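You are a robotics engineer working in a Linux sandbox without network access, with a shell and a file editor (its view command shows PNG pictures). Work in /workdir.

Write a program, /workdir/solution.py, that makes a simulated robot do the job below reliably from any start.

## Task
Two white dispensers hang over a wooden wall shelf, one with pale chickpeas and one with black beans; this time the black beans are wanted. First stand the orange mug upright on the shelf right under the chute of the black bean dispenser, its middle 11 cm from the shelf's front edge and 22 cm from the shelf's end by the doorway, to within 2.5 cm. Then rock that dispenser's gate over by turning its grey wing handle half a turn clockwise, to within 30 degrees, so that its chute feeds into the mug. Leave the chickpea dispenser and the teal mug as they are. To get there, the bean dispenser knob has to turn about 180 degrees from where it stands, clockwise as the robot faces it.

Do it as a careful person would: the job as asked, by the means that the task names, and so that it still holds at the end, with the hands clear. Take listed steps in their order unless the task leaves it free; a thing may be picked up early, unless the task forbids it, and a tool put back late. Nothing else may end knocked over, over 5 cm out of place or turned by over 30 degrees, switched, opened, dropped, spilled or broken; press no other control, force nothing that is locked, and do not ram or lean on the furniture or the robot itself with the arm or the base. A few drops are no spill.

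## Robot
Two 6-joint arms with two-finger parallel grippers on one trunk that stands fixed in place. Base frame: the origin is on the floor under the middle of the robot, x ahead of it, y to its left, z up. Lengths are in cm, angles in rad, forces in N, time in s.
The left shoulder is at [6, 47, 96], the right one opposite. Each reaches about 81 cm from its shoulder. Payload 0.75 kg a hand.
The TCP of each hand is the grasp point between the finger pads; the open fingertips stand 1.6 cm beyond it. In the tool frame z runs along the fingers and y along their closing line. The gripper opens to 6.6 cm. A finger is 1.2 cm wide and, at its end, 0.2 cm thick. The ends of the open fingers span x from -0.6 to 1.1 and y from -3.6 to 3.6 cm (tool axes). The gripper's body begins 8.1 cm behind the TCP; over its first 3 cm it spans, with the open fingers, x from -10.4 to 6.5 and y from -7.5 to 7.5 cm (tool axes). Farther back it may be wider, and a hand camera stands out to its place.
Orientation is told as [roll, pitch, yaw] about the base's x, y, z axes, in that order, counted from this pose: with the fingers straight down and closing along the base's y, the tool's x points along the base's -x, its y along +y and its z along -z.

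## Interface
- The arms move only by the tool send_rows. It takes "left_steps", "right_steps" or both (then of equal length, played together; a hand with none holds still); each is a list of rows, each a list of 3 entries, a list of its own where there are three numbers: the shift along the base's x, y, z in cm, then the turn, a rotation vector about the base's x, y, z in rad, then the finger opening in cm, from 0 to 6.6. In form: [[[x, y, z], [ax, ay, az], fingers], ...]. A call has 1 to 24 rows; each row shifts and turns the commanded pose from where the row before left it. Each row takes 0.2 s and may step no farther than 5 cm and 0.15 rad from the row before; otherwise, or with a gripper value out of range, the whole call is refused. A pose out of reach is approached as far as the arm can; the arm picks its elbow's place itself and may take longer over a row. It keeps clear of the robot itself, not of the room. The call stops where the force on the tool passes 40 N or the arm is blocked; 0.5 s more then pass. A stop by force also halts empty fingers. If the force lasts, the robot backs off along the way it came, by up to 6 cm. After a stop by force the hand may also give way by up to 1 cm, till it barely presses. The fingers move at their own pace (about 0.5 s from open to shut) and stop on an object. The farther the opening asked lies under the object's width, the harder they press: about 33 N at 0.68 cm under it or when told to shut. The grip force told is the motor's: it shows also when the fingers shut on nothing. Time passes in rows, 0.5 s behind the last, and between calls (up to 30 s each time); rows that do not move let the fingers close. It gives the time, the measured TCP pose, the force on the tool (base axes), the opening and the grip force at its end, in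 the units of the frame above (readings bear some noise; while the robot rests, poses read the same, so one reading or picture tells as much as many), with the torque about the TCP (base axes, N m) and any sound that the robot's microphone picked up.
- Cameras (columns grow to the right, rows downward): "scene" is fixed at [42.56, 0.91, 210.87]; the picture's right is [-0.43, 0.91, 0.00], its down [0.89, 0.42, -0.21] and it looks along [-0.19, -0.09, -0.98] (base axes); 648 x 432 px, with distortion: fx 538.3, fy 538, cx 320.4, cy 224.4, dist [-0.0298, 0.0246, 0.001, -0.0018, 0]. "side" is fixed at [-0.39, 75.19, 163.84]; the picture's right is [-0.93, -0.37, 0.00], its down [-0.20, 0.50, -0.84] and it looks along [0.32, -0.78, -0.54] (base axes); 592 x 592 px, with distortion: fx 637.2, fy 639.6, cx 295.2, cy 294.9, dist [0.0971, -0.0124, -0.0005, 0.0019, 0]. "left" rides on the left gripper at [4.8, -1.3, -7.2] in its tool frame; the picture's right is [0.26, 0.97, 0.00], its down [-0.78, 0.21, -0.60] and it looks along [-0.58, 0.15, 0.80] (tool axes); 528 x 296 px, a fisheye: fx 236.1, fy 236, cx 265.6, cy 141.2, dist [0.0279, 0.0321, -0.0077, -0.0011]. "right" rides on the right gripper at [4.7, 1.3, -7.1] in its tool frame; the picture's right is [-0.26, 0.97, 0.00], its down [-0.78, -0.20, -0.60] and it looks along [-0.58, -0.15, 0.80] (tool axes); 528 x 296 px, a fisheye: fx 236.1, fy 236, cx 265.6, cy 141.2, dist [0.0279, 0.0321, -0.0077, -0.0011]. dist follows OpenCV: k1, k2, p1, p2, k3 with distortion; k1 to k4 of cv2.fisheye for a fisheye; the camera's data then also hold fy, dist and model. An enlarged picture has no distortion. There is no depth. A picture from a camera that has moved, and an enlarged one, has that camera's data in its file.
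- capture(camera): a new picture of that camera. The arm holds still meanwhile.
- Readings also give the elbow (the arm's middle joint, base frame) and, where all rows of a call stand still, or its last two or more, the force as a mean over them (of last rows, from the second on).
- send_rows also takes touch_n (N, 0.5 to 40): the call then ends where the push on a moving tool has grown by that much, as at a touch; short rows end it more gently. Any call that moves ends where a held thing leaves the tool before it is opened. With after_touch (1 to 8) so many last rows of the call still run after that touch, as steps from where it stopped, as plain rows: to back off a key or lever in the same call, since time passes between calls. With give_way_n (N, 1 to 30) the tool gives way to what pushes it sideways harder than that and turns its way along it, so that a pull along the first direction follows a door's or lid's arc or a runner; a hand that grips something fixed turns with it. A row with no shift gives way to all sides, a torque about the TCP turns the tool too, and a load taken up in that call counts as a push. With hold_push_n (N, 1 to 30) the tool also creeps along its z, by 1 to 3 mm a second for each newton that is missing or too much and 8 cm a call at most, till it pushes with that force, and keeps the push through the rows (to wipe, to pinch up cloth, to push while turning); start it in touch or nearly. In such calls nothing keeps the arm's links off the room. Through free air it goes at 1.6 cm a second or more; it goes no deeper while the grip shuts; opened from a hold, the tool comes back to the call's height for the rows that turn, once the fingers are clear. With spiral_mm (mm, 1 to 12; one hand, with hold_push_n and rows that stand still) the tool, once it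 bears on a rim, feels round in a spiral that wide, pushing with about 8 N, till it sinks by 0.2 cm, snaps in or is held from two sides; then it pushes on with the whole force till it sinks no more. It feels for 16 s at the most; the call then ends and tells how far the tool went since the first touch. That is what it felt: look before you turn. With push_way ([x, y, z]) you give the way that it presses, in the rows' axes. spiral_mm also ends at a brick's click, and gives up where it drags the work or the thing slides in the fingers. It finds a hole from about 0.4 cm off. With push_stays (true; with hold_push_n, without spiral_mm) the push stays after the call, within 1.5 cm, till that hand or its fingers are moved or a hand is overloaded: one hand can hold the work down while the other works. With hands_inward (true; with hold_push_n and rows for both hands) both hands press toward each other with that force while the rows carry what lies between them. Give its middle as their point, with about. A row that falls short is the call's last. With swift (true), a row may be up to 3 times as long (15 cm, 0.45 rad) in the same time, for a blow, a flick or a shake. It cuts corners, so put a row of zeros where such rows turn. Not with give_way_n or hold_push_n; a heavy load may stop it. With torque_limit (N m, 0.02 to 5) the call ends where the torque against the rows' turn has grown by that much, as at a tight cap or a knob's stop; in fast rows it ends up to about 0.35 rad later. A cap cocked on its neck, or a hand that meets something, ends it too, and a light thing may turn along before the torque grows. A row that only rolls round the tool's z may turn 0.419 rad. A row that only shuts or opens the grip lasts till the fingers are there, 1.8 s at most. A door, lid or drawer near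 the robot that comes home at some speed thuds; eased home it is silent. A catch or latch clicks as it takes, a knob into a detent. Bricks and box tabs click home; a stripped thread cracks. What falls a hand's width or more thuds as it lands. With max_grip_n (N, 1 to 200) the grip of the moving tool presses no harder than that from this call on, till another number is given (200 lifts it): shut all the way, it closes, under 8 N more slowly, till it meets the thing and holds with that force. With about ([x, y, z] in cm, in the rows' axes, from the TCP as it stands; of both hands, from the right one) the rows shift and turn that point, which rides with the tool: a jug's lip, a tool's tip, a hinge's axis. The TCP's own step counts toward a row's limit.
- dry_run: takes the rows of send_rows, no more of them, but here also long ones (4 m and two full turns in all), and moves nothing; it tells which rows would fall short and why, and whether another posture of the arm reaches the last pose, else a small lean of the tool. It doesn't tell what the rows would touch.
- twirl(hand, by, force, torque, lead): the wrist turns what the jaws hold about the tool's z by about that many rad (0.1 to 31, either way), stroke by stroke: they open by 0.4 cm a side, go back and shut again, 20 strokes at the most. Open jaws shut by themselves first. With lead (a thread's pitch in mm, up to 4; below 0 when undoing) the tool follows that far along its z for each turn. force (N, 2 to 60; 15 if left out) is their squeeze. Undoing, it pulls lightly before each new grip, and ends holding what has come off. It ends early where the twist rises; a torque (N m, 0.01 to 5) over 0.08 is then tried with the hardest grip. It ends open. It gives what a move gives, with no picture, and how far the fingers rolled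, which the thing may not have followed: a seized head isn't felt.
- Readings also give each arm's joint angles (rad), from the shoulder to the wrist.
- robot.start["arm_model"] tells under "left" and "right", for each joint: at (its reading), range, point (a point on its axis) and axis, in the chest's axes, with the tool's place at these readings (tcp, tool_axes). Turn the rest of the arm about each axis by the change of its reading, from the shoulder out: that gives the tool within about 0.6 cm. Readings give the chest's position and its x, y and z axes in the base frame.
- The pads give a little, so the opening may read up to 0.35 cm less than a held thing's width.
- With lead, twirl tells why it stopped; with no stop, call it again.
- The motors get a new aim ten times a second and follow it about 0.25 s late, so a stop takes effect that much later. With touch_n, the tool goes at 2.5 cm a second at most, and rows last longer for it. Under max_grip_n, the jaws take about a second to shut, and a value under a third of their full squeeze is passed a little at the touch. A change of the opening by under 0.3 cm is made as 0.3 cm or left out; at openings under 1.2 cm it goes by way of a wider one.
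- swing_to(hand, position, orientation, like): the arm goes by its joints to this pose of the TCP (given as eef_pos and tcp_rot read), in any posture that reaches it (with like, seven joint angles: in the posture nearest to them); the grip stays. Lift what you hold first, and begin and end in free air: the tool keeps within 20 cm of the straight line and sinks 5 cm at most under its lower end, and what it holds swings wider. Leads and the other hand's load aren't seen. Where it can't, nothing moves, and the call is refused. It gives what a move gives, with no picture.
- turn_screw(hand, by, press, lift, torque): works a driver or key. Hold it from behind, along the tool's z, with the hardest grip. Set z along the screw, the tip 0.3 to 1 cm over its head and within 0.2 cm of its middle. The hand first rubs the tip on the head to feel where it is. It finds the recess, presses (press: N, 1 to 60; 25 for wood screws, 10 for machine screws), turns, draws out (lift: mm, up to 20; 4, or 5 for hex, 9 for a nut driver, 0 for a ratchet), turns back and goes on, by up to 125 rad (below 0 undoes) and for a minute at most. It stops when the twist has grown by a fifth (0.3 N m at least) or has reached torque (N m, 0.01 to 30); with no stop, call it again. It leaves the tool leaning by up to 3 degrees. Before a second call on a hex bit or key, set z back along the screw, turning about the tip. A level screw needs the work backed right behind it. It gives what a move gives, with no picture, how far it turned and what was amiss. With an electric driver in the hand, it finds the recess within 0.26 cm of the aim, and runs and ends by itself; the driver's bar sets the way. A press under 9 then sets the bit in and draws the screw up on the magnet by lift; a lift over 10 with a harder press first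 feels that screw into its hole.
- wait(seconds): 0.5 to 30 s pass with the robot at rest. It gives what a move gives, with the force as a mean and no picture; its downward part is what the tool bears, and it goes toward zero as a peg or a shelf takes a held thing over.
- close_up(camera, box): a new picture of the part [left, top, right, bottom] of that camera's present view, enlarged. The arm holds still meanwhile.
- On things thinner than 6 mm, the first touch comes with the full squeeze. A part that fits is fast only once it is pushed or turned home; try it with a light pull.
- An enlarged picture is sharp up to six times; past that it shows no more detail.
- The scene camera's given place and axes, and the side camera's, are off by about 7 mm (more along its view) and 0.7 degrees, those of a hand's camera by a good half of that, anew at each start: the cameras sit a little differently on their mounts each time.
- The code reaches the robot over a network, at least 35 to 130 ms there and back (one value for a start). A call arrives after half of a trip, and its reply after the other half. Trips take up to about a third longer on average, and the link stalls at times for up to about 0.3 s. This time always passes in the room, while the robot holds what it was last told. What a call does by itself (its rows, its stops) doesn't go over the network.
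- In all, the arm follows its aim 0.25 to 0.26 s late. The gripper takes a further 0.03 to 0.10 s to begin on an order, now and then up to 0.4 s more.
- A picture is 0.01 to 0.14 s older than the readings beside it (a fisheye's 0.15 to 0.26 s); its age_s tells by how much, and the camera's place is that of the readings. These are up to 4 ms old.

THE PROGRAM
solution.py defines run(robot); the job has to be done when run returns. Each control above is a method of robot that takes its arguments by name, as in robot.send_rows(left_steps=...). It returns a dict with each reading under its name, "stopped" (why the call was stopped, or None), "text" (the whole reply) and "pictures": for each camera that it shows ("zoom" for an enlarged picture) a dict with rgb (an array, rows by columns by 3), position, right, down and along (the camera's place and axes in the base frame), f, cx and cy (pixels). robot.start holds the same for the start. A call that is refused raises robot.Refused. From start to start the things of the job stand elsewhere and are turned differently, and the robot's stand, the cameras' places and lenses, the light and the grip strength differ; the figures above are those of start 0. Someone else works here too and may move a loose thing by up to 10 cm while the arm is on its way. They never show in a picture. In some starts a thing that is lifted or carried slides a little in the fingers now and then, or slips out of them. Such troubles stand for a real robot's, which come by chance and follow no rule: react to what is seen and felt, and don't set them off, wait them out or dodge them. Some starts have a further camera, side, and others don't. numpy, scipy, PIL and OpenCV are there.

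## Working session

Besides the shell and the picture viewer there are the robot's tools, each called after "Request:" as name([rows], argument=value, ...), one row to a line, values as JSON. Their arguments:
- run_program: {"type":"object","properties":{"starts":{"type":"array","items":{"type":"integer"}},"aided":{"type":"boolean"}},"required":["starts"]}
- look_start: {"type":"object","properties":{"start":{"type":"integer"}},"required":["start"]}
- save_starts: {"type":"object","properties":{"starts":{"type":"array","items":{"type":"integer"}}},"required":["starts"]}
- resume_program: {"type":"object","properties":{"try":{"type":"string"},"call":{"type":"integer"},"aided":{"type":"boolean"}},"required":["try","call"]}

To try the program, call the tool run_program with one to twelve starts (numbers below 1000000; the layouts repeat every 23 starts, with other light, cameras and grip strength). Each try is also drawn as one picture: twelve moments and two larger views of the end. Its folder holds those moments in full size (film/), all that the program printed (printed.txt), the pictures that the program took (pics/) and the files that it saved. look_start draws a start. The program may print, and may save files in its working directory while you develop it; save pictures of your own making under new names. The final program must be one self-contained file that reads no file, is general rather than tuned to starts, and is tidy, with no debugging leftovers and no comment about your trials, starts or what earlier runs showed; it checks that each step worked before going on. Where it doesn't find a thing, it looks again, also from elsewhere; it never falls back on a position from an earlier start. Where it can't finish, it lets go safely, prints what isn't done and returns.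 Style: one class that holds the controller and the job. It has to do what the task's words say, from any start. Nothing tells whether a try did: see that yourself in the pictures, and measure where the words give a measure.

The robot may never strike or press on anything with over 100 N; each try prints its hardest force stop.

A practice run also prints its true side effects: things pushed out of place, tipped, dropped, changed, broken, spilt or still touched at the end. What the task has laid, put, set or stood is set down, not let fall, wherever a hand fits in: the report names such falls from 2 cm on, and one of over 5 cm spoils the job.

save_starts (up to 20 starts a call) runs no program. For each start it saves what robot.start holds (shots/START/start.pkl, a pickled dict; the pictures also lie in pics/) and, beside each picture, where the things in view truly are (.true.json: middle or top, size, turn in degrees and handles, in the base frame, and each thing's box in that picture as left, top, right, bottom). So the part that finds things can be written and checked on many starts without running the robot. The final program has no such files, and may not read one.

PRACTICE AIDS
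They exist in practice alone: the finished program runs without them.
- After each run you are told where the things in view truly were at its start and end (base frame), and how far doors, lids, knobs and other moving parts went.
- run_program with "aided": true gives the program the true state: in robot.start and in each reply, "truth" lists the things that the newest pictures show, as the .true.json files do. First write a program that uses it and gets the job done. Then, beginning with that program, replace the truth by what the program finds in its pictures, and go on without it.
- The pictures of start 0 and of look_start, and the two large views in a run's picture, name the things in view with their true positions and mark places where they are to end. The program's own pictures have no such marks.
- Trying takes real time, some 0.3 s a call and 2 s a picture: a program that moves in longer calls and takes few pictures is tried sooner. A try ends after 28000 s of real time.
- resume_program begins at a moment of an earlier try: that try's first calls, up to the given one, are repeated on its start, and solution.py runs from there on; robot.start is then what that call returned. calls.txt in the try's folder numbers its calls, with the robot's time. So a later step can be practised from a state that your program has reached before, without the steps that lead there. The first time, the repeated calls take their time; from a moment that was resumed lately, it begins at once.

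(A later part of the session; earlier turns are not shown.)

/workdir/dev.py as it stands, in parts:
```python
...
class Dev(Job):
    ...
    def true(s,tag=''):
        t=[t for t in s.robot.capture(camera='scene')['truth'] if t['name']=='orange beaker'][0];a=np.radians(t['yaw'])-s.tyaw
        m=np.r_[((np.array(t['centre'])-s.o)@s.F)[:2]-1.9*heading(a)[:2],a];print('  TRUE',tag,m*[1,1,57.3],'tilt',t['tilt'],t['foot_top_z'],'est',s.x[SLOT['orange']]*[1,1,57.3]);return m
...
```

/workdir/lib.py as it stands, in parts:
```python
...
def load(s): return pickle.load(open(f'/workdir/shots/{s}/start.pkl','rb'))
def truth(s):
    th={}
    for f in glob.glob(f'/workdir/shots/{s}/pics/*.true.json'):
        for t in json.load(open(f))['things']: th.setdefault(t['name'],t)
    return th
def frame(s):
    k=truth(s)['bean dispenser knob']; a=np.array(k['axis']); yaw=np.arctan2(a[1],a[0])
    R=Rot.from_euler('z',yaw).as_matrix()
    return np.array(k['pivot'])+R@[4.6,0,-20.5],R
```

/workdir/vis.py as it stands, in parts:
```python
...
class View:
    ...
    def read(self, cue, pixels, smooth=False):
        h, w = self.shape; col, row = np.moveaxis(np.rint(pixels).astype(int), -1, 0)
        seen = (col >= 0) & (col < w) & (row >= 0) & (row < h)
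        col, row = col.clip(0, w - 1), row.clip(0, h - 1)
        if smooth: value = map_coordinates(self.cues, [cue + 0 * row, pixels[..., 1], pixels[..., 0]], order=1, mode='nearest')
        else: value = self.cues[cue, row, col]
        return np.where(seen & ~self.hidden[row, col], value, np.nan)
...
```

```bash
cd /workdir && cat motp.py motj.py dev.py e6.py mk.sh
```

```text
from mot import *
from collections import namedtuple
def heading(angle): return np.stack([np.cos(angle), np.sin(angle), 0 * np.asarray(angle)], -1)
Hold = namedtuple('Hold', 'handle bearing radius height pitch roll short opening risk')
STEP = np.radians(15); LIFT = 1.5; ROOM = 3.0; FRONT = -6.0
HOLDS = [Hold(False, 6 * side, 4.3, height, np.radians(pitch), np.pi * flip, 0, 3.4, 0) for side in (1, -1) for pitch, height, flip in ((45, 8.2, 1), (30, 8.0, 1), (15, 7.8, 1), (20, 7.8, 0))]
HOLDS += [Hold(True, 12 + skew, 7.5, 4.7, np.radians(pitch), np.pi * flip, 0.07 * abs(skew), max(2.6, 4.2 - 0.4 * abs(skew)), (0, 0, 0.2, 0.6, 0.9, 1.0, 1.1)[abs(skew)] + 0.2 * (1 - flip))
          for skew in range(-6, 7) for pitch, flip in ((55, 1), (70, 1), (62, 0), (80, 0))]
def holding(hold, spot, azimuth):
    return along(aim(spot + hold.radius * heading(azimuth + hold.bearing * STEP) + hold.height * Z, azimuth, hold.pitch, hold.roll), -hold.short)
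Stage = namedtuple('Stage', 'score hand branch hold start end')
class Planner(Arm):
    def mug_room(self, spot, yaw):
        return np.minimum(self.distance(spot + 7.2 * Z) - 4.5, self.distance(spot + 6.7 * heading(yaw) + 5 * Z) - 1.5)
    def usable(self, joints): return (self.slack(joints) > 0.1) & (np.abs(joints[..., 4]) > 0.15)
    def stages(self):
        *here, yaw = self.x[SLOT['orange']]; first = int(round(yaw / STEP)); steps = np.arange(-8, 9); azimuths = yaw + (steps - first) * STEP
        spots = np.vstack([[*here, 0], [0, 0, 0], grid([FRONT, -1.5], np.arange(-8, 21, 4), [0])])
        yaws = yaw + (np.arange(24) - first) * STEP
        fits = self.mug_room(spots[:, None], yaws + 0 * spots[:, :1]) > 1.5; fits[0] = False
        groups = []
        for hold in HOLDS:
            places = spots[:, None] + 0 * heading(azimuths); places[1] -= 0.9 * heading(azimuths + hold.bearing * STEP)
            pose = holding(hold, places, azimuths); poses = np.array([pose, rigid(position=LIFT * Z) @ pose, along(pose, -5)])
            reach = {hand: self.postures(hand, poses) for hand in SIDE}
            good = {hand: self.usable(q).all(1) & (np.ptp(q, axis=1).max(-1) < 1) for hand, q in reach.items()}
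            some = np.any(list(good.values()), (0, 1)); room = np.zeros(some.shape)
            room[some] = np.minimum(self.hand_room(poses[:, some], hold.opening).min(0), ROOM) - hold.risk
            room[1] *= hold.handle
            turns = [hold.bearing] if hold.handle else [k for k in range(24) if abs((k - hold.bearing + 12) % 24 - 12) >= 3]
            for hand, branch in itertools.product(SIDE, (0, 1)):
                s, a = np.nonzero(good[hand][branch] & (room > 0)); q = reach[hand][branch, 0, s, a]
                if len(s):
                    apart = np.abs(q[:, None] - q).max(-1)
                    worth = np.where(apart < 2.2, np.minimum(room[s, a][:, None], room[s, a]), -9)
                    cost = 0.2 + 0.01 * np.abs(a[:, None] - a) + 0.003 * np.linalg.norm(spots[s, None] - spots[s], axis=-1)
                    groups += [(hand, branch, hold, s, (steps[a] + k) % 24, np.c_[places[s, a, :2], azimuths[a]], worth, cost) for k in turns]
        value = np.full(fits.shape, -9.0); value[1] = ROOM
        for _ in range(3):
            later = np.where(fits, value, -9)
            for _, _, _, s, y, _, worth, cost in groups:
                np.maximum.at(value, (s, y), (np.minimum(worth, later[s, y]) - cost).max(1))
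        later = np.where(fits, value, -9); found = []
        for hand, branch, hold, s, y, states, worth, cost in groups:
            for n in np.flatnonzero((s == 0) & (y == first % 24)):
                score = np.minimum(worth[n], later[s, y]) - cost[n]
                found += [Stage(score[m], hand, branch, hold, states[n], states[m]) for m in np.argsort(-score)[:6] if score[m] > -1]
        return sorted(found, key=lambda stage: -stage.score)
    def carriage(self, stage):
        """Best way from start to end: (clearance, states along it)."""
        start, end = stage.start, stage.end; ways = []
        for slide, swivel, pull in itertools.product(((0, 1), (0.33, 0.67)), ((0.33, 0.67), (0, 1), (0, 0), (1, 1)), (0, 0.5, 1)):
            via = start + np.c_[slide, slide, swivel] * (end - start); via[:, 0] += pull * np.minimum(FRONT - via[:, 0], 0)
            knots = np.vstack([start, via, end]); ways.append([np.interp(np.linspace(0, 3, 19), range(4), c) for c in knots.T])
        ways = np.swapaxes(ways, 1, 2); spots = ways * [1, 1, 0]
        poses = holding(stage.hold, spots + LIFT * Z, ways[..., 2]); joints = self.postures(stage.hand, poses)[stage.branch]
        mug = self.mug_room(spots, self.x[SLOT['orange']][2] + ways[..., 2] - start[2])
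        able = self.usable(joints).all(1) & (np.abs(np.diff(joints, axis=1)).max((1, 2)) < 0.7) & (mug.min(1) > min(1.5, mug[0, 0] - 0.1))
        if not able.any(): return -9, None
        room = np.minimum(self.hand_room(poses[able], 1.0), ROOM + 1)
        worth = room.min(1) + 0.1 * room.mean(1) - 0.01 * np.linalg.norm(np.diff(spots[able], axis=1), axis=-1).sum(1)
        return room[worth.argmax()].min(), ways[able][worth.argmax()]
    def plan(self):
        best = None
        for stage in self.stages()[:150]:
            if best and stage.score <= best.score: break
            room, _ = self.carriage(stage); stage = stage._replace(score=min(stage.score, room - stage.hold.risk - 0.2))
            if stage.score > (best.score if best else -1): best = stage
        return best
def tell(st):
    h = st.hold
    return f"{st.score:.1f} {st.hand[0].upper()}{st.branch} {'h' if h.handle else 'rim'}{h.bearing * 15 - 180 * h.handle}/{np.degrees(h.pitch):.0f}{'f' if h.roll else 'n'} {np.degrees(st.start[2]):.0f}>{np.degrees(st.end[2]):.0f}@{st.end[0]:.0f},{st.end[1]:.0f}"
from motp import *
def blend(a, b, t):
    twist = Rotation.from_matrix(b[:3, :3] @ a[:3, :3].T).as_rotvec()
    return rigid(turn(t * twist) @ a[:3, :3], a[:3, 3] + t * (b - a)[:3, 3])
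class Job(Planner):
    def loosen(self, name, spread):
        s = SLOT[name]; self.P[s, s] += np.diag(np.square(spread))
    def study(self, view, things, cover=()):
        q, n, x, P = self.fit(view, things, cover)
        ok = q > 0.55 and n >= 25
        if ok: self.x, self.P = x, P
        self.studied(view, things, q, n, ok)
        return ok
    def studied(self, *a): pass
    def look(self, hand):
        self.order(self.robot.wait, seconds=0.5); self.order(self.robot.capture, camera=hand)
        view = View(hand, self.last['pictures'][hand], self.last)
        self.loosen(hand + '_sway', 0.4 * np.array(SWAY))
        self.study(view, ['fingers']); self.mask(view); self.lens[hand] = view
        return view
    def glide(self, hand, pose, stride=2.5):
        start = self.tool(hand); n = int(self.miss(hand, pose) / stride) + 1
        for t in np.arange(1, n + 1) / n:
            self.move(hand, [blend(start, pose, t)]); self.glided(hand, blend(start, pose, t))
    def glided(self, *a): pass
    def in_sight(self, hand, poses, points):
        view = self.lens[hand]; cameras = poses @ view.pose
        return np.isfinite(view.read(0, view.project(apply(inv(cameras), points)))).mean(-1)
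    def mug_points(self):
        u, v, yaw = self.x[SLOT['orange']]
        return np.array([u, v, 0]) + np.vstack([drum([(5, 0), (5, 9)])[::4], 8.5 * heading(yaw + grid([-.15, .15], [2, 4.5, 7])[:, 0]) + grid([-.15, .15], [2, 4.5, 7])[:, 1:] * Z])
    def viewpoint(self, hand, used=()):
        n = 4000; r = self.rng.uniform; u, v, _ = self.x[SLOT['orange']]
        poses = along(aim(np.c_[np.full(n, -3), r(-4, 4, n) + r(0, 1, n) * v, r(12, 28, n)], r(-0.9, 0.9, n), r(1.0, 1.65, n)), 0)
        poses[:, :3, 3] -= r(12, 26, (n, 1)) * poses[:, :3, 2]
        sight = 2 * self.in_sight(hand, poses, self.mug_points()) + self.in_sight(hand, poses, grid([-4.5, 8], [-4, 4], [15, 24])) + 0.5 * self.in_sight(hand, poses, grid([-4.5, 8], [26, 34], [15, 24]))
        joints = self.postures(hand, poses); worth = sight - 0.08 * np.abs(joints - self.joints(hand)).sum(-1) - 0.02 * np.linalg.norm(poses[:, :3, 3] - [-4, v / 2, 12], axis=1)
        for q in used: worth -= np.maximum(0, 1 - np.abs(joints - q).sum(-1) / 1.6)
        joints = joints[self.usable(joints)][np.argsort(-worth[self.usable(joints)])[:300]]
        joints = joints[self.arm_room(hand, joints) > 7]
        if not len(joints): raise Trouble('no place to look from')
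        return joints[0]
    def take(self, stage):
        hand, hold = stage.hand, stage.hold; before = self.x[SLOT['orange']].copy()
        def target():
            u, v, yaw = self.x[SLOT['orange']]
            return holding(hold, np.array([u, v, 0]), stage.start[2] + (yaw - before[2]) * hold.handle)
        self.grip(hand, 6.6)
        poses = np.array([target() @ rigid(spin(Y, tip), (up, 0, -back)) for up, back, tip in grid([-3, 0, 2, 4, 6], [6, 8, 11], [-0.15, 0, 0.25])])
        joints = self.postures(hand, poses)[stage.branch]; grasp = self.postures(hand, target())[stage.branch]
        worth = 3 * self.in_sight(hand, poses, self.mug_points()) + np.minimum(self.arm_room(hand, joints), 4) - 0.5 * np.abs(joints - grasp).sum(1) - 9 * ~self.usable(joints)
        self.swing(hand, joints[worth.argmax()])
        for back in (4.5, 2):
            self.loosen('orange', [0.3, 0.3, 0.04])
            if not self.study(self.look(hand), ['orange', 'shelf']): raise Trouble('mug lost')
            if self.opening[hand] != hold.opening: self.grip(hand, hold.opening)
            self.glide(hand, along(target(), -back)); self.settle(hand, along(target(), -back), 0.3, 2)
        self.glide(hand, target(), 1.1); self.settle(hand, target(), 0.25, 2); self.glided(hand, target()); self.at(hand)
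        width = self.grip(hand, 0, max_grip_n=200)
        print('width', width)
        if not (0.7 < width < 1.9 if hold.handle else 0.12 < width < 0.9): raise Trouble('missed the mug')
        return target()
    def at(self, hand): pass
    def lifted(self, hand): pass
    def shift(self, stage):
        hand, hold = stage.hand, stage.hold
        pose = self.take(stage); u, v, yaw = self.x[SLOT['orange']]
        stage = stage._replace(start=np.array([u, v, np.arctan2(pose[1, 2], pose[0, 2])])); room, way = self.carriage(stage)
        if way is None: raise Trouble('no way to carry')
        poses = holding(hold, way * [1, 1, 0] + LIFT * Z, way[:, 2])
        self.move(hand, poses[:1]); self.settle(hand, poses[0], 0.5, 2); self.lifted(hand)
        for pose in poses[2::2]: self.glide(hand, pose, 4)
        self.settle(hand, pose, 0.3, 2); self.lifted(hand)
        pose = rigid(position=-(LIFT + 0.2) * Z) @ pose
        self.glide(hand, pose, 1); self.settle(hand, pose, 0.35, 2)
        self.grip(hand, hold.opening)
        self.reset('orange', [*way[-1, :2], yaw + way[-1, 2] - way[0, 2]], [0.8, 0.8, 0.2])
        self.glide(hand, along(pose, -6), 1.6)
import pickle
np.set_printoptions(precision=2,suppress=True,linewidth=200)
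class Dev(Job):
    def __init__(s,robot):
        Job.__init__(s,robot);s.ims=[];s.lens={};s.dev=[]
        k={t['name']:t for t in robot.start['truth']}['bean dispenser knob'];s.tyaw=np.arctan2(k['axis'][1],k['axis'][0]);s.F=turn(Z*s.tyaw);s.o=np.array(k['pivot'])+s.F@[4.6,0,-20.5]
    def true(s,tag=''):
        t=[t for t in s.robot.capture(camera='scene')['truth'] if t['name']=='orange beaker'][0];a=np.radians(t['yaw'])-s.tyaw
        m=np.r_[((np.array(t['centre'])-s.o)@s.F)[:2]-1.9*heading(a)[:2],a];print('  TRUE',tag,m*[1,1,57.3],'tilt',t['tilt'],t['foot_top_z'],'est',s.x[SLOT['orange']]*[1,1,57.3]);return m
    def studied(s,view,things,q,n,ok):
        if things!=['fingers']:
            print('  study',view.name,things,round(q,2),n,ok,s.x[SLOT['orange']]*[1,1,57.3])
            if view.name in SIDE: s.ims.append(overlay(view,[s.dbg],1,f'{len(s.ims)} {q:.2f}'))
    def glided(s,h,pose): s.dev.append((s.tool(h)-pose)[:3,3])
    def at(s,h):
        print('  dev',np.abs(s.dev).max(0),'last',s.dev[-1]);s.dev=[];s.study(s.look(h),['orange']);s.true('at')
    def lifted(s,h):
        if s.dev: print('  dev',np.min(s.dev,0),np.max(s.dev,0));s.dev=[]
        print('  w',s.last[h+'_grip_width'],'z',s.tool(h)[2,3].round(2));s.true('lifted')
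def run(robot):
    b=Dev(robot);h='left'
    try:
        V=[View(c,robot.start['pictures'][c],robot.start) for c in ('scene','side') if c in robot.start['pictures']]
        b.reset('shelf',b.find_shelf(V[:1])[0],[2.5,2.5,.3,.07])
        for v in V: b.study(v,['shelf'])
        for m in ('orange','teal'):
            if b.find_mug(m,V): b.known.add(m)
        b.true('start');v=View(h,robot.start['pictures'][h],robot.start);b.mask(v);b.lens[h]=v;used=[]
        def survey():
            b.grip(h,6.6);used.append(b.viewpoint(h,used[-1:]));b.swing(h,used[-1]);v=b.look(h);b.study(v,['shelf'],b.known);b.find_mug('orange',[v]);b.studied(v,['orange'],*b.dd[0][:2],True);b.true('survey')
        survey();survey()
        for skew,pitch,flip,turn_,end in ((-6,55,1,0,(-3,14)),(-6,62,0,15,(-6,14)),(-5,70,1,15,(-6,12)),(-4,55,1,15,(-6,14)),(-3,55,1,15,(-6,12)),(-2,70,1,15,(-6,12)),(-1,55,1,0,(1,0))):
            hold=[k for k in HOLDS if k.handle and k.bearing==12+skew and abs(k.pitch-np.radians(pitch))<.01][0]
            u,v,yaw=b.x[SLOT['orange']];az=(yaw-hold.bearing*STEP+np.pi)%(2*np.pi)-np.pi
            sts=[Stage(0,h,k,hold,np.array([u,v,az]),np.array([*end,az+np.radians(turn_)])) for k in (0,1)];st=max(sts,key=lambda s:b.carriage(s)[0]);room=b.carriage(st)[0]
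            print('===',tell(st),room)
            if room<1.2: continue
            try: b.shift(st)
            except Trouble as e: print('TROUBLE',e);b.grip(h,hold.opening);b.glide(h,along(b.tool(h),-5))
            b.true('after');survey()
    finally: sheet(b.ims,4,'dbg.png')
#!/bin/sh
cat "$@" | grep -v '^from vis\|^from mot' > solution.py
```

```bash
cd /workdir && cat lib.py t7.py && cat > /tmp/a.py <<'E'
import sys;sys.path.insert(0,'/workdir')
import pickle,json,numpy as np,glob
np.set_printoptions(precision=3,suppress=True,linewidth=200)
L=pickle.load(open('runs/012_start1/log.pkl','rb'))
print(type(L),len(L))
for e in L[:8]:
    print(type(e), [type(k) for k in e] if not isinstance(e,dict) else list(e)[:30])
print(open(glob.glob('shots/0/pics/*scene.true.json')[0]).read()[:3000])
E
python /tmp/a.py
```

```text
import numpy as np, cv2, pickle, json, glob
from scipy.spatial.transform import Rotation as Rot
def proj(p,P):
    P=np.asarray(P,float); R=np.array([p['right'],p['down'],p['along']],float)
    q=(P-np.array(p['position']))@R.T
    fy=p.get('fy',p['f']); d=p.get('dist'); m=p.get('model')
    if m=='fisheye':
        r=np.hypot(q[...,0],q[...,1]); t=np.arctan2(r,q[...,2]); t2=t*t
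        k=t*(1+d[0]*t2+d[1]*t2**2+d[2]*t2**3+d[3]*t2**4)/np.maximum(r,1e-9)
        x,y=q[...,0]*k,q[...,1]*k
    else:
        x,y=q[...,0]/q[...,2],q[...,1]/q[...,2]
        if d is not None:
            r2=x*x+y*y;k=1+d[0]*r2+d[1]*r2*r2+d[4]*r2**3
            x,y=x*k+2*d[2]*x*y+d[3]*(r2+2*x*x),y*k+d[2]*(r2+2*y*y)+2*d[3]*x*y
    return np.stack([p['f']*x+p['cx'],fy*y+p['cy']],-1)
def load(s): return pickle.load(open(f'/workdir/shots/{s}/start.pkl','rb'))
def truth(s):
    th={}
    for f in glob.glob(f'/workdir/shots/{s}/pics/*.true.json'):
        for t in json.load(open(f))['things']: th.setdefault(t['name'],t)
    return th
def frame(s):
    k=truth(s)['bean dispenser knob']; a=np.array(k['axis']); yaw=np.arctan2(a[1],a[0])
    R=Rot.from_euler('z',yaw).as_matrix()
    return np.array(k['pivot'])+R@[4.6,0,-20.5],R
from motp import *
import lib,time,sys
from multiprocessing import Pool
class Stub: pass
def setup(s):
    r=Stub();r.start=lib.load(s);b=Planner(r);o,F=lib.frame(s);yaw=np.arctan2(F[1,0],F[0,0]);b.reset('shelf',[*o,yaw]);th=lib.truth(s)
    for m in ('orange','teal'):
        t=th.get(m+' beaker');a=np.radians(t['yaw'])-yaw if t else -1.22
        c=((np.array(t['centre'])-o)@F)[:2] if t else np.array([0.6,{11:22,15:33,12:36,16:24}[s]])
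        b.reset(m,[*(c-1.9*heading(a)[:2]),a]);b.known.add(m)
    return b
def sim(b):
    line=f'{np.round(b.x[SLOT["orange"]][:2],1)} ';t0=time.time()
    for i in range(5):
        st=b.plan()
        if not st: line+=' NONE';break
        line+=' | '+tell(st);o=b.x[SLOT['orange']];o[:]=[*st.end[:2],o[2]+st.end[2]-st.start[2]]
        if np.hypot(*o[:2])<1.2:break
    return line+f'  {time.time()-t0:.0f}s'
def one(s): return f'{s} '+sim(setup(s))
if __name__=='__main__':
    with Pool(2) as p: print('\n'.join(p.map(one,range(23))))
<class 'list'> 36
<class 'tuple'> [<class 'str'>, <class 'dict'>, <class 'dict'>, <class 'numpy.ndarray'>]
<class 'tuple'> [<class 'str'>, <class 'dict'>, <class 'dict'>, <class 'numpy.ndarray'>]
<class 'tuple'> [<class 'str'>, <class 'dict'>, <class 'dict'>, <class 'numpy.ndarray'>]
<class 'tuple'> [<class 'str'>, <class 'dict'>, <class 'dict'>, <class 'numpy.ndarray'>]
<class 'tuple'> [<class 'str'>, <class 'dict'>, <class 'dict'>, <class 'numpy.ndarray'>]
<class 'tuple'> [<class 'str'>, <class 'dict'>, <class 'dict'>, <class 'numpy.ndarray'>]
<class 'tuple'> [<class 'str'>, <class 'dict'>, <class 'dict'>, <class 'numpy.ndarray'>]
<class 'tuple'> [<class 'str'>, <class 'dict'>, <class 'dict'>, <class 'numpy.ndarray'>]
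{"time_s": 0.0, "things": [{"name": "orange beaker", "centre": [41.6, -2.2, 100.3], "size": [12.7, 8.8, 8.5], "yaw": 90.0, "tilt": 0, "foot_top_z": [96.0, 104.5], "handles": [[41.6, 3.4, 100.8]], "box": [274, 295, 333, 342]}, {"name": "dispenser shelf", "top": [47.4, -1.0, 96.0], "size": [68.0, 16.2], "yaw": 90.0}, {"name": "bean dispenser knob", "centre": [43.2, -15.0, 116.5], "handles": [[42.2, -15.0, 116.5]], "moves": "turns", "axis": [1.0, 0.0, 0.0], "pivot": [44.4, -15.0, 116.5], "now": 0.0, "shut_open": [0.0, 360.0], "box": [225, 285, 245, 309]}, {"name": "teal beaker", "centre": [49.6, 23.4, 100.3], "size": [12.7, 8.8, 8.5], "yaw": -70.0, "tilt": 0, "foot_top_z": [96.0, 104.5], "handles": [[51.6, 18.1, 100.8]], "box": [400, 394, 440, 447]}, {"name": "chickpea dispenser knob", "centre": [43.2, 15.0, 116.5], "handles": [[42.2, 15.0, 116.5]], "moves": "turns", "axis": [1.0, 0.0, 0.0], "pivot": [44.4, 15.0, 116.5], "now": 0.0, "shut_open": [0.0, 360.0], "box": [374, 362, 401, 384]}, {"name": "open bag of peanuts", "centre": [31.0, 75.6, 85.7], "size": [10.0, 17.0, 3.4], "yaw": 0.0, "tilt": 0, "foot_top_z": [84.0, 87.3], "box": [600, 417, 654, 450]}, {"name": "open bag of peanuts", "centre": [18.0, 75.6, 85.7], "size": [10.0, 17.0, 3.4], "yaw": 0.0, "tilt": 0, "foot_top_z": [84.0, 87.3], "box": [620, 359, 632, 377]}]}
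```

```bash
cd /workdir && cat e5.py | head -50; ls runs; ls runs/013_start1 runs/013_start1/pics | head -80
```

```text
import pickle
def run(robot):
    b=Arm(robot);log=[]
    th={t['name']:t for t in robot.start['truth']};k=th['bean dispenser knob'];yaw=np.arctan2(k['axis'][1],k['axis'][0]);F=turn(Z*yaw);o=np.array(k['pivot'])+F@[5,0,-20.5]
    b.reset('shelf',[*o,yaw])
    def mugs(tr):
        for t in tr:
            if t['name'].endswith('beaker'):
                m=t['name'].split()[0];a=np.radians(t['yaw'])-yaw;b.reset(m,[*(((np.array(t['centre'])-o)@F)[:2]-1.95*np.array([np.cos(a),np.sin(a)])),a]);b.known.add(m)
    mugs(robot.start['truth'])
    def keep(r,name,key):
        mugs(r['truth']);log.append((name,r['pictures'][key],{k:v for k,v in b.last.items() if k not in('pictures','truth')},b.x.copy()))
    for cam in ('scene','side'):
        if cam not in robot.start['pictures']: continue
        v=View(cam,robot.start['pictures'][cam],robot.start)
        for c,r in (((0,0,20),16),((0,30,20),16),((*b.x[SLOT['orange']][:2],4),14),((0,14,15),38)):
            P=apply(inv(v.pose)@b.shelf(),np.array(c,float));p=v.project(P);r=r*v.picture['f']/P[2];h,w=v.shape
            box=[int(max(0,p[0]-r)),int(max(0,p[1]-r)),int(min(w,p[0]+r)),int(min(h,p[1]+r))]
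            if box[2]-box[0]>30 and box[3]-box[1]>30: keep(robot.close_up(camera=cam,box=box),cam,'zoom')
    rng=np.random.default_rng(int(abs(o[0]*7+o[1])))
    try:
      for h in SIDE:
        n=0
        for _ in range(3000):
            az=rng.uniform(-.9,.9);tg=np.array([-3,rng.uniform(-3,25),rng.uniform(8,18)]);d=rng.uniform(10,28);roll=np.pi*(rng.random()<.7)
            pitch=np.radians(rng.uniform(65,100) if roll else rng.uniform(55,85))
            P=along(aim(tg+(7*Z if roll else -5*Z),az,pitch,roll),-d)
            qs=[q for q in b.postures(h,P) if b.slack(q)>.15 and q[2]>.6 and b.arm_room(h,q)>7]
            if not qs: continue
            try: b.swing(h,qs[rng.integers(len(qs))])
            except Trouble as e: print(e);continue
            print(h,np.round(b.joints(h),2),round(b.miss(h,P),1))
            if n%4==3: b.grip(h,3.0)
            keep(robot.capture(camera=h),h,h)
            if n%4==3: b.grip(h,6.6)
            n+=1
            if n==14: break
        if n: b.swing(h,b.home[h])
    finally: pickle.dump(log,open('log.pkl','wb'))
002_start1
004_start0
004_start15
004_start17
005_start15
006_start15
007_start15
008_start1
009_start9
010_start8
011_start9
012_start1
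012_start19
012_start8
012_start9
013_start1
runs/013_start1:
calls.txt
dbg.png
film
film.png
pics
printed.txt
solution.py

runs/013_start1/pics:
000_left.json
000_left.png
000_right.json
000_right.png
000_scene.json
000_scene.png
000_side.json
000_side.png
001_scene.json
001_scene.png
008_left.json
008_left.png
009_scene.json
009_scene.png
013_left.json
013_left.png
014_scene.json
014_scene.png
018_left.json
018_left.png
025_left.json
025_left.png
034_left.json
034_left.png
035_scene.json
035_scene.png
040_scene.json
040_scene.png
051_scene.json
051_scene.png
060_scene.json
060_scene.png
065_left.json
065_left.png
066_scene.json
066_scene.png
072_left.json
072_left.png
081_left.json
081_left.png
088_left.json
088_left.png
089_scene.json
089_scene.png
094_scene.json
094_scene.png
105_scene.json
105_scene.png
115_scene.json
115_scene.png
121_left.json
121_left.png
122_scene.json
122_scene.png
129_left.json
129_left.png
135_left.json
135_left.png
140_left.json
140_left.png
141_scene.json
141_scene.png
146_scene.json
146_scene.png
157_scene.json
157_scene.png
165_scene.json
165_scene.png
170_left.json
170_left.png
```

```bash
cd /workdir && cat > /tmp/a.py <<'E'
import sys;sys.path.insert(0,'/workdir')
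import pickle,json,numpy as np,glob,lib
np.set_printoptions(precision=3,suppress=True,linewidth=200)
L=pickle.load(open('runs/012_start1/log.pkl','rb'))
S=lib.load(1)
print({k:(v if k!='rgb' else v.shape) for k,v in S['pictures']['scene'].items()})
for e in L[:3]:
    print(e[0],{k:(v if k!='rgb' else v.shape) for k,v in e[1].items()})
for s in range(23):
    o,F=lib.frame(s);yaw=np.degrees(np.arctan2(F[1,0],F[0,0]));th=lib.truth(s);line=f'{s} {o.round(0)} {yaw:.0f} '
    for m in ('orange','teal'):
        t=th.get(m+' beaker')
        if t:
            a=np.radians(t['yaw']-yaw);c=((np.array(t['centre'])-o)@F)[:2]-1.9*np.array([np.cos(a),np.sin(a)]);line+=f' {m} {c.round(1)} {np.degrees(a):.0f}'
    print(line,th['bean dispenser knob']['now'],sorted(set(th)-{'orange beaker','teal beaker','dispenser shelf','bean dispenser knob','chickpea dispenser knob'}), list(lib.load(s)['pictures']))
print([s for s in range(40) if 'side' not in lib.load(s)['pictures']])
E
python /tmp/a.py
```

```text
{'position': array([  3.78,  11.81, 204.09]), 'right': array([-0.32 , -0.947,  0.   ]), 'down': array([-0.88 ,  0.297, -0.369]), 'along': array([ 0.35 , -0.118, -0.929]), 'f': 517.9, 'cx': 320.4, 'cy': 224.4, 'fy': 517.6, 'dist': array([-0.03 ,  0.025,  0.001, -0.002,  0.   ]), 'model': 'radial', 'age_s': 0.128, 'rgb': (432, 648, 3)}
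scene {'position': array([  3.78,  11.81, 204.09]), 'right': array([-0.32 , -0.947,  0.   ]), 'down': array([-0.88 ,  0.297, -0.369]), 'along': array([ 0.35 , -0.118, -0.929]), 'f': 1384.8, 'cx': 264.0, 'cy': 471.9, 'age_s': 0.118, 'rgb': (436, 648, 3)}
scene {'position': array([  3.78,  11.81, 204.09]), 'right': array([-0.32 , -0.947,  0.   ]), 'down': array([-0.88 ,  0.297, -0.369]), 'along': array([ 0.35 , -0.118, -0.929]), 'f': 1338.2, 'cx': 651.4, 'cy': 349.3, 'age_s': 0.097, 'rgb': (436, 648, 3)}
scene {'position': array([  3.78,  11.81, 204.09]), 'right': array([-0.32 , -0.947,  0.   ]), 'down': array([-0.88 ,  0.297, -0.369]), 'along': array([ 0.35 , -0.118, -0.929]), 'f': 1762.1, 'cx': 440.9, 'cy': 270.6, 'age_s': 0.097, 'rgb': (436, 648, 3)}
0 [ 49. -15.  96.] 0  orange [-7.4 10.9] 90 teal [-0.  40.2] -70 0.0 ['open bag of peanuts'] ['scene', 'right', 'left', 'side']
1 [ 54. -10.  96.] 0  orange [-5.3 14.6] 90 teal [-0.  34.6] -70 0.0 ['open bag of peanuts'] ['scene', 'right', 'left', 'side']
2 [49.  5. 96.] 0  orange [-2.5 19. ] 90 teal [-0. 43.] -70 0.0 [] ['scene', 'right', 'left', 'side']
3 [ 54. -10.  96.] 0  orange [-1.6  7. ] 90 teal [ 3.8 30.1] -70 0.0 ['open bag of peanuts'] ['scene', 'right', 'left', 'side']
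4 [54. -5. 96.] 0  orange [-5.4 17.3] 90 teal [-0.  40.9] -70 0.0 [] ['scene', 'right', 'left', 'side']
5 [49.  5. 96.] 0  orange [-1.  17.1] 90 teal [-0.  38.1] -70 0.0 [] ['scene', 'right', 'left', 'side']
6 [54.  0. 96.] 0  orange [-1.  18.4] 90 teal [-0.  41.5] -70 0.0 [] ['scene', 'right', 'left', 'side']
7 [ 54. -15.  96.] 0  orange [ 1.  15.1] 90 teal [-0.  36.5] -70 0.0 ['open bag of peanuts'] ['scene', 'right', 'left', 'side']
8 [ 49. -15.  96.] 0  orange [-7.  16.3] 90 teal [-0.  38.2] -70 0.0 ['open bag of peanuts'] ['scene', 'right', 'left', 'side']
9 [49. -5. 96.] 0  orange [-6.7 15.4] 90 teal [-0.  43.9] -70 0.0 [] ['scene', 'right', 'left', 'side']
10 [54. -5. 96.] 0  orange [3.9 6.4] 90 teal [-3.1 30.1] -70 0.0 [] ['scene', 'right', 'left', 'side']
11 [ 59. -10.  96.] -45  orange [-7.6  2.7] 90 0.0 [] ['scene', 'right', 'left', 'side']
12 [ 59. -59.  96.] -45  orange [3.2 7.9] 90 0.0 [] ['scene', 'right', 'left', 'side']
13 [ 54. -10.  96.] 0  orange [-4.9 16.4] 90 teal [-0.  42.4] -70 0.0 ['open bag of peanuts'] ['scene', 'right', 'left', 'side']
14 [49. -5. 96.] 0  orange [ 1.1 18.2] 90 teal [-0.  39.4] -70 0.0 [] ['scene', 'right', 'left', 'side']
15 [ 59. -10.  96.] -45  orange [-2.3  6. ] 90 0.0 [] ['scene', 'right', 'left', 'side']
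16 [ 59. -10.  96.] 0  orange [-7.8 -4.9] 90 0.0 ['open bag of peanuts'] ['scene', 'right', 'left', 'side']
17 [ 54. -10.  96.] 0  orange [-4.4 11.7] 90 teal [-0.  36.9] -70 0.0 ['open bag of peanuts'] ['scene', 'right', 'left', 'side']
18 [ 49. -15.  96.] 0  orange [ 3.5 17.5] 90 teal [-0.  40.6] -70 0.0 ['open bag of peanuts'] ['scene', 'right', 'left', 'side']
19 [ 54. -10.  96.] 0  orange [-1.5 13.2] 90 teal [-0.  37.3] -70 0.0 ['open bag of peanuts'] ['scene', 'right', 'left', 'side']
20 [ 54. -10.  96.] 0  orange [-2.6 16.1] 90 teal [-0.  37.1] -70 0.0 ['open bag of peanuts'] ['scene', 'right', 'left', 'side']
21 [ 54. -10.  96.] 0  orange [-2.3 15.6] 90 teal [-0.  45.8] -70 0.0 ['open bag of peanuts'] ['scene', 'right', 'left', 'side']
22 [54. -5. 96.] 0  orange [-5.3 14.3] 90 teal [-0.  42.4] -70 0.0 [] ['scene', 'right', 'left', 'side']
[]
```

View /workdir/runs/013_start1/film.png

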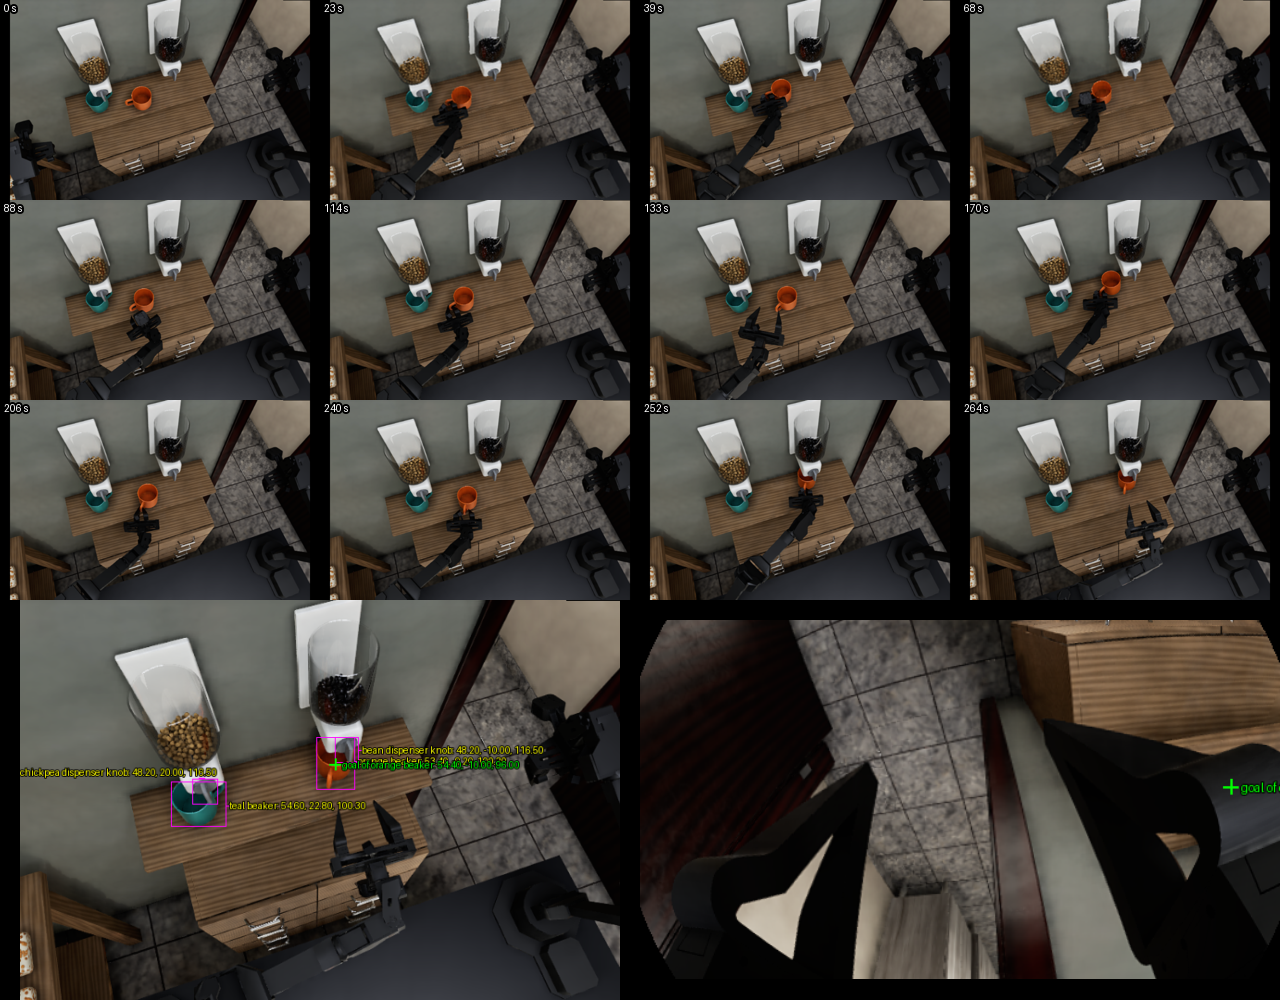

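```bash
cd /workdir && ls runs/013_start1/film && python -c "
import cv2
im=cv2.imread('runs/013_start1/film.png');cv2.imwrite('v/a.png',cv2.resize(im[720:830,300:620],None,fx=4,fy=4,interpolation=cv2.INTER_CUBIC))"; cat runs/013_start1/printed.txt | tail -30; tail -5 runs/013_start1/calls.txt
```

```text
00_0s.png
01_23s.png
02_39s.png
03_68s.png
04_88s.png
05_114s.png
06_133s.png
07_170s.png
08_206s.png
09_240s.png
10_252s.png
11_264s.png
  study left ['orange', 'shelf'] 0.88 176 True [ -6.11  11.62 135.86]
  dev [0.31 0.41 1.7 ] last [-0.06 -0.08  0.02]
  study left ['orange'] 1.0 167 True [ -6.11  11.64 135.89]
  TRUE at [ -6.13  11.58 136.01] tilt 0 [96.0, 104.5] est [ -6.11  11.64 135.89]
width 0.84
  w 0.84 z 6.62
  TRUE lifted [ -5.81  11.7  137.01] tilt 1 [97.8, 106.5] est [ -6.11  11.64 135.89]
  dev [-0.12 -0.04 -0.08] [0.14 0.27 1.22]
  w 0.84 z 6.3
  TRUE lifted [ -5.94  12.08 151.01] tilt 0 [97.6, 106.1] est [ -6.11  11.64 135.89]
  TRUE after [ -5.94  12.08 151.01] tilt 0 [96.0, 104.5] est [ -6.    12.   150.12]
  study left ['shelf'] 1.0 154 True [ -6.    12.   150.12]
  study left ['orange'] 0.99 153 True [ -6.01  12.16 150.61]
  TRUE survey [ -5.94  12.08 151.01] tilt 0 [96.0, 104.5] est [ -6.01  12.16 150.61]
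=== 0.0 L0 h-15/55f -14>-14@1,0 2.7143138953782575
  study left ['orange', 'shelf'] 0.89 297 True [ -5.97  12.08 151.17]
  study left ['orange', 'shelf'] 0.89 185 True [ -5.9   12.   150.94]
  dev [0.34 0.48 0.98] last [-0.    0.02  0.03]
  study left ['orange'] 1.0 191 True [ -5.9   12.05 151.08]
  TRUE at [ -5.94  12.08 151.01] tilt 0 [96.0, 104.5] est [ -5.9   12.05 151.08]
width 0.81
  w 0.81 z 5.94
  TRUE lifted [ -5.92  12.21 152.01] tilt 1 [97.0, 105.8] est [ -5.9   12.05 151.08]
  dev [-0.24 -0.18 -0.12] [0.13 0.27 1.8 ]
  w 0.81 z 6.22
  TRUE lifted [  0.98   0.11 152.01] tilt 1 [97.4, 106.1] est [ -5.9   12.05 151.08]
  TRUE after [  1.06  -0.12 151.01] tilt 0 [96.0, 104.5] est [  1.     0.   150.61]
  study left ['shelf'] 0.96 214 True [  1.     0.   150.61]
  study left ['orange'] 0.97 104 True [  1.09  -0.09 150.21]
  TRUE survey [  1.06  -0.12 151.01] tilt 0 [96.0, 104.5] est [  1.09  -0.09 150.21]
313 261.0 s swing_to
314 262.2 s swing_to
315 263.2 s wait
316 263.3 s capture
317 264.0 s capture
```

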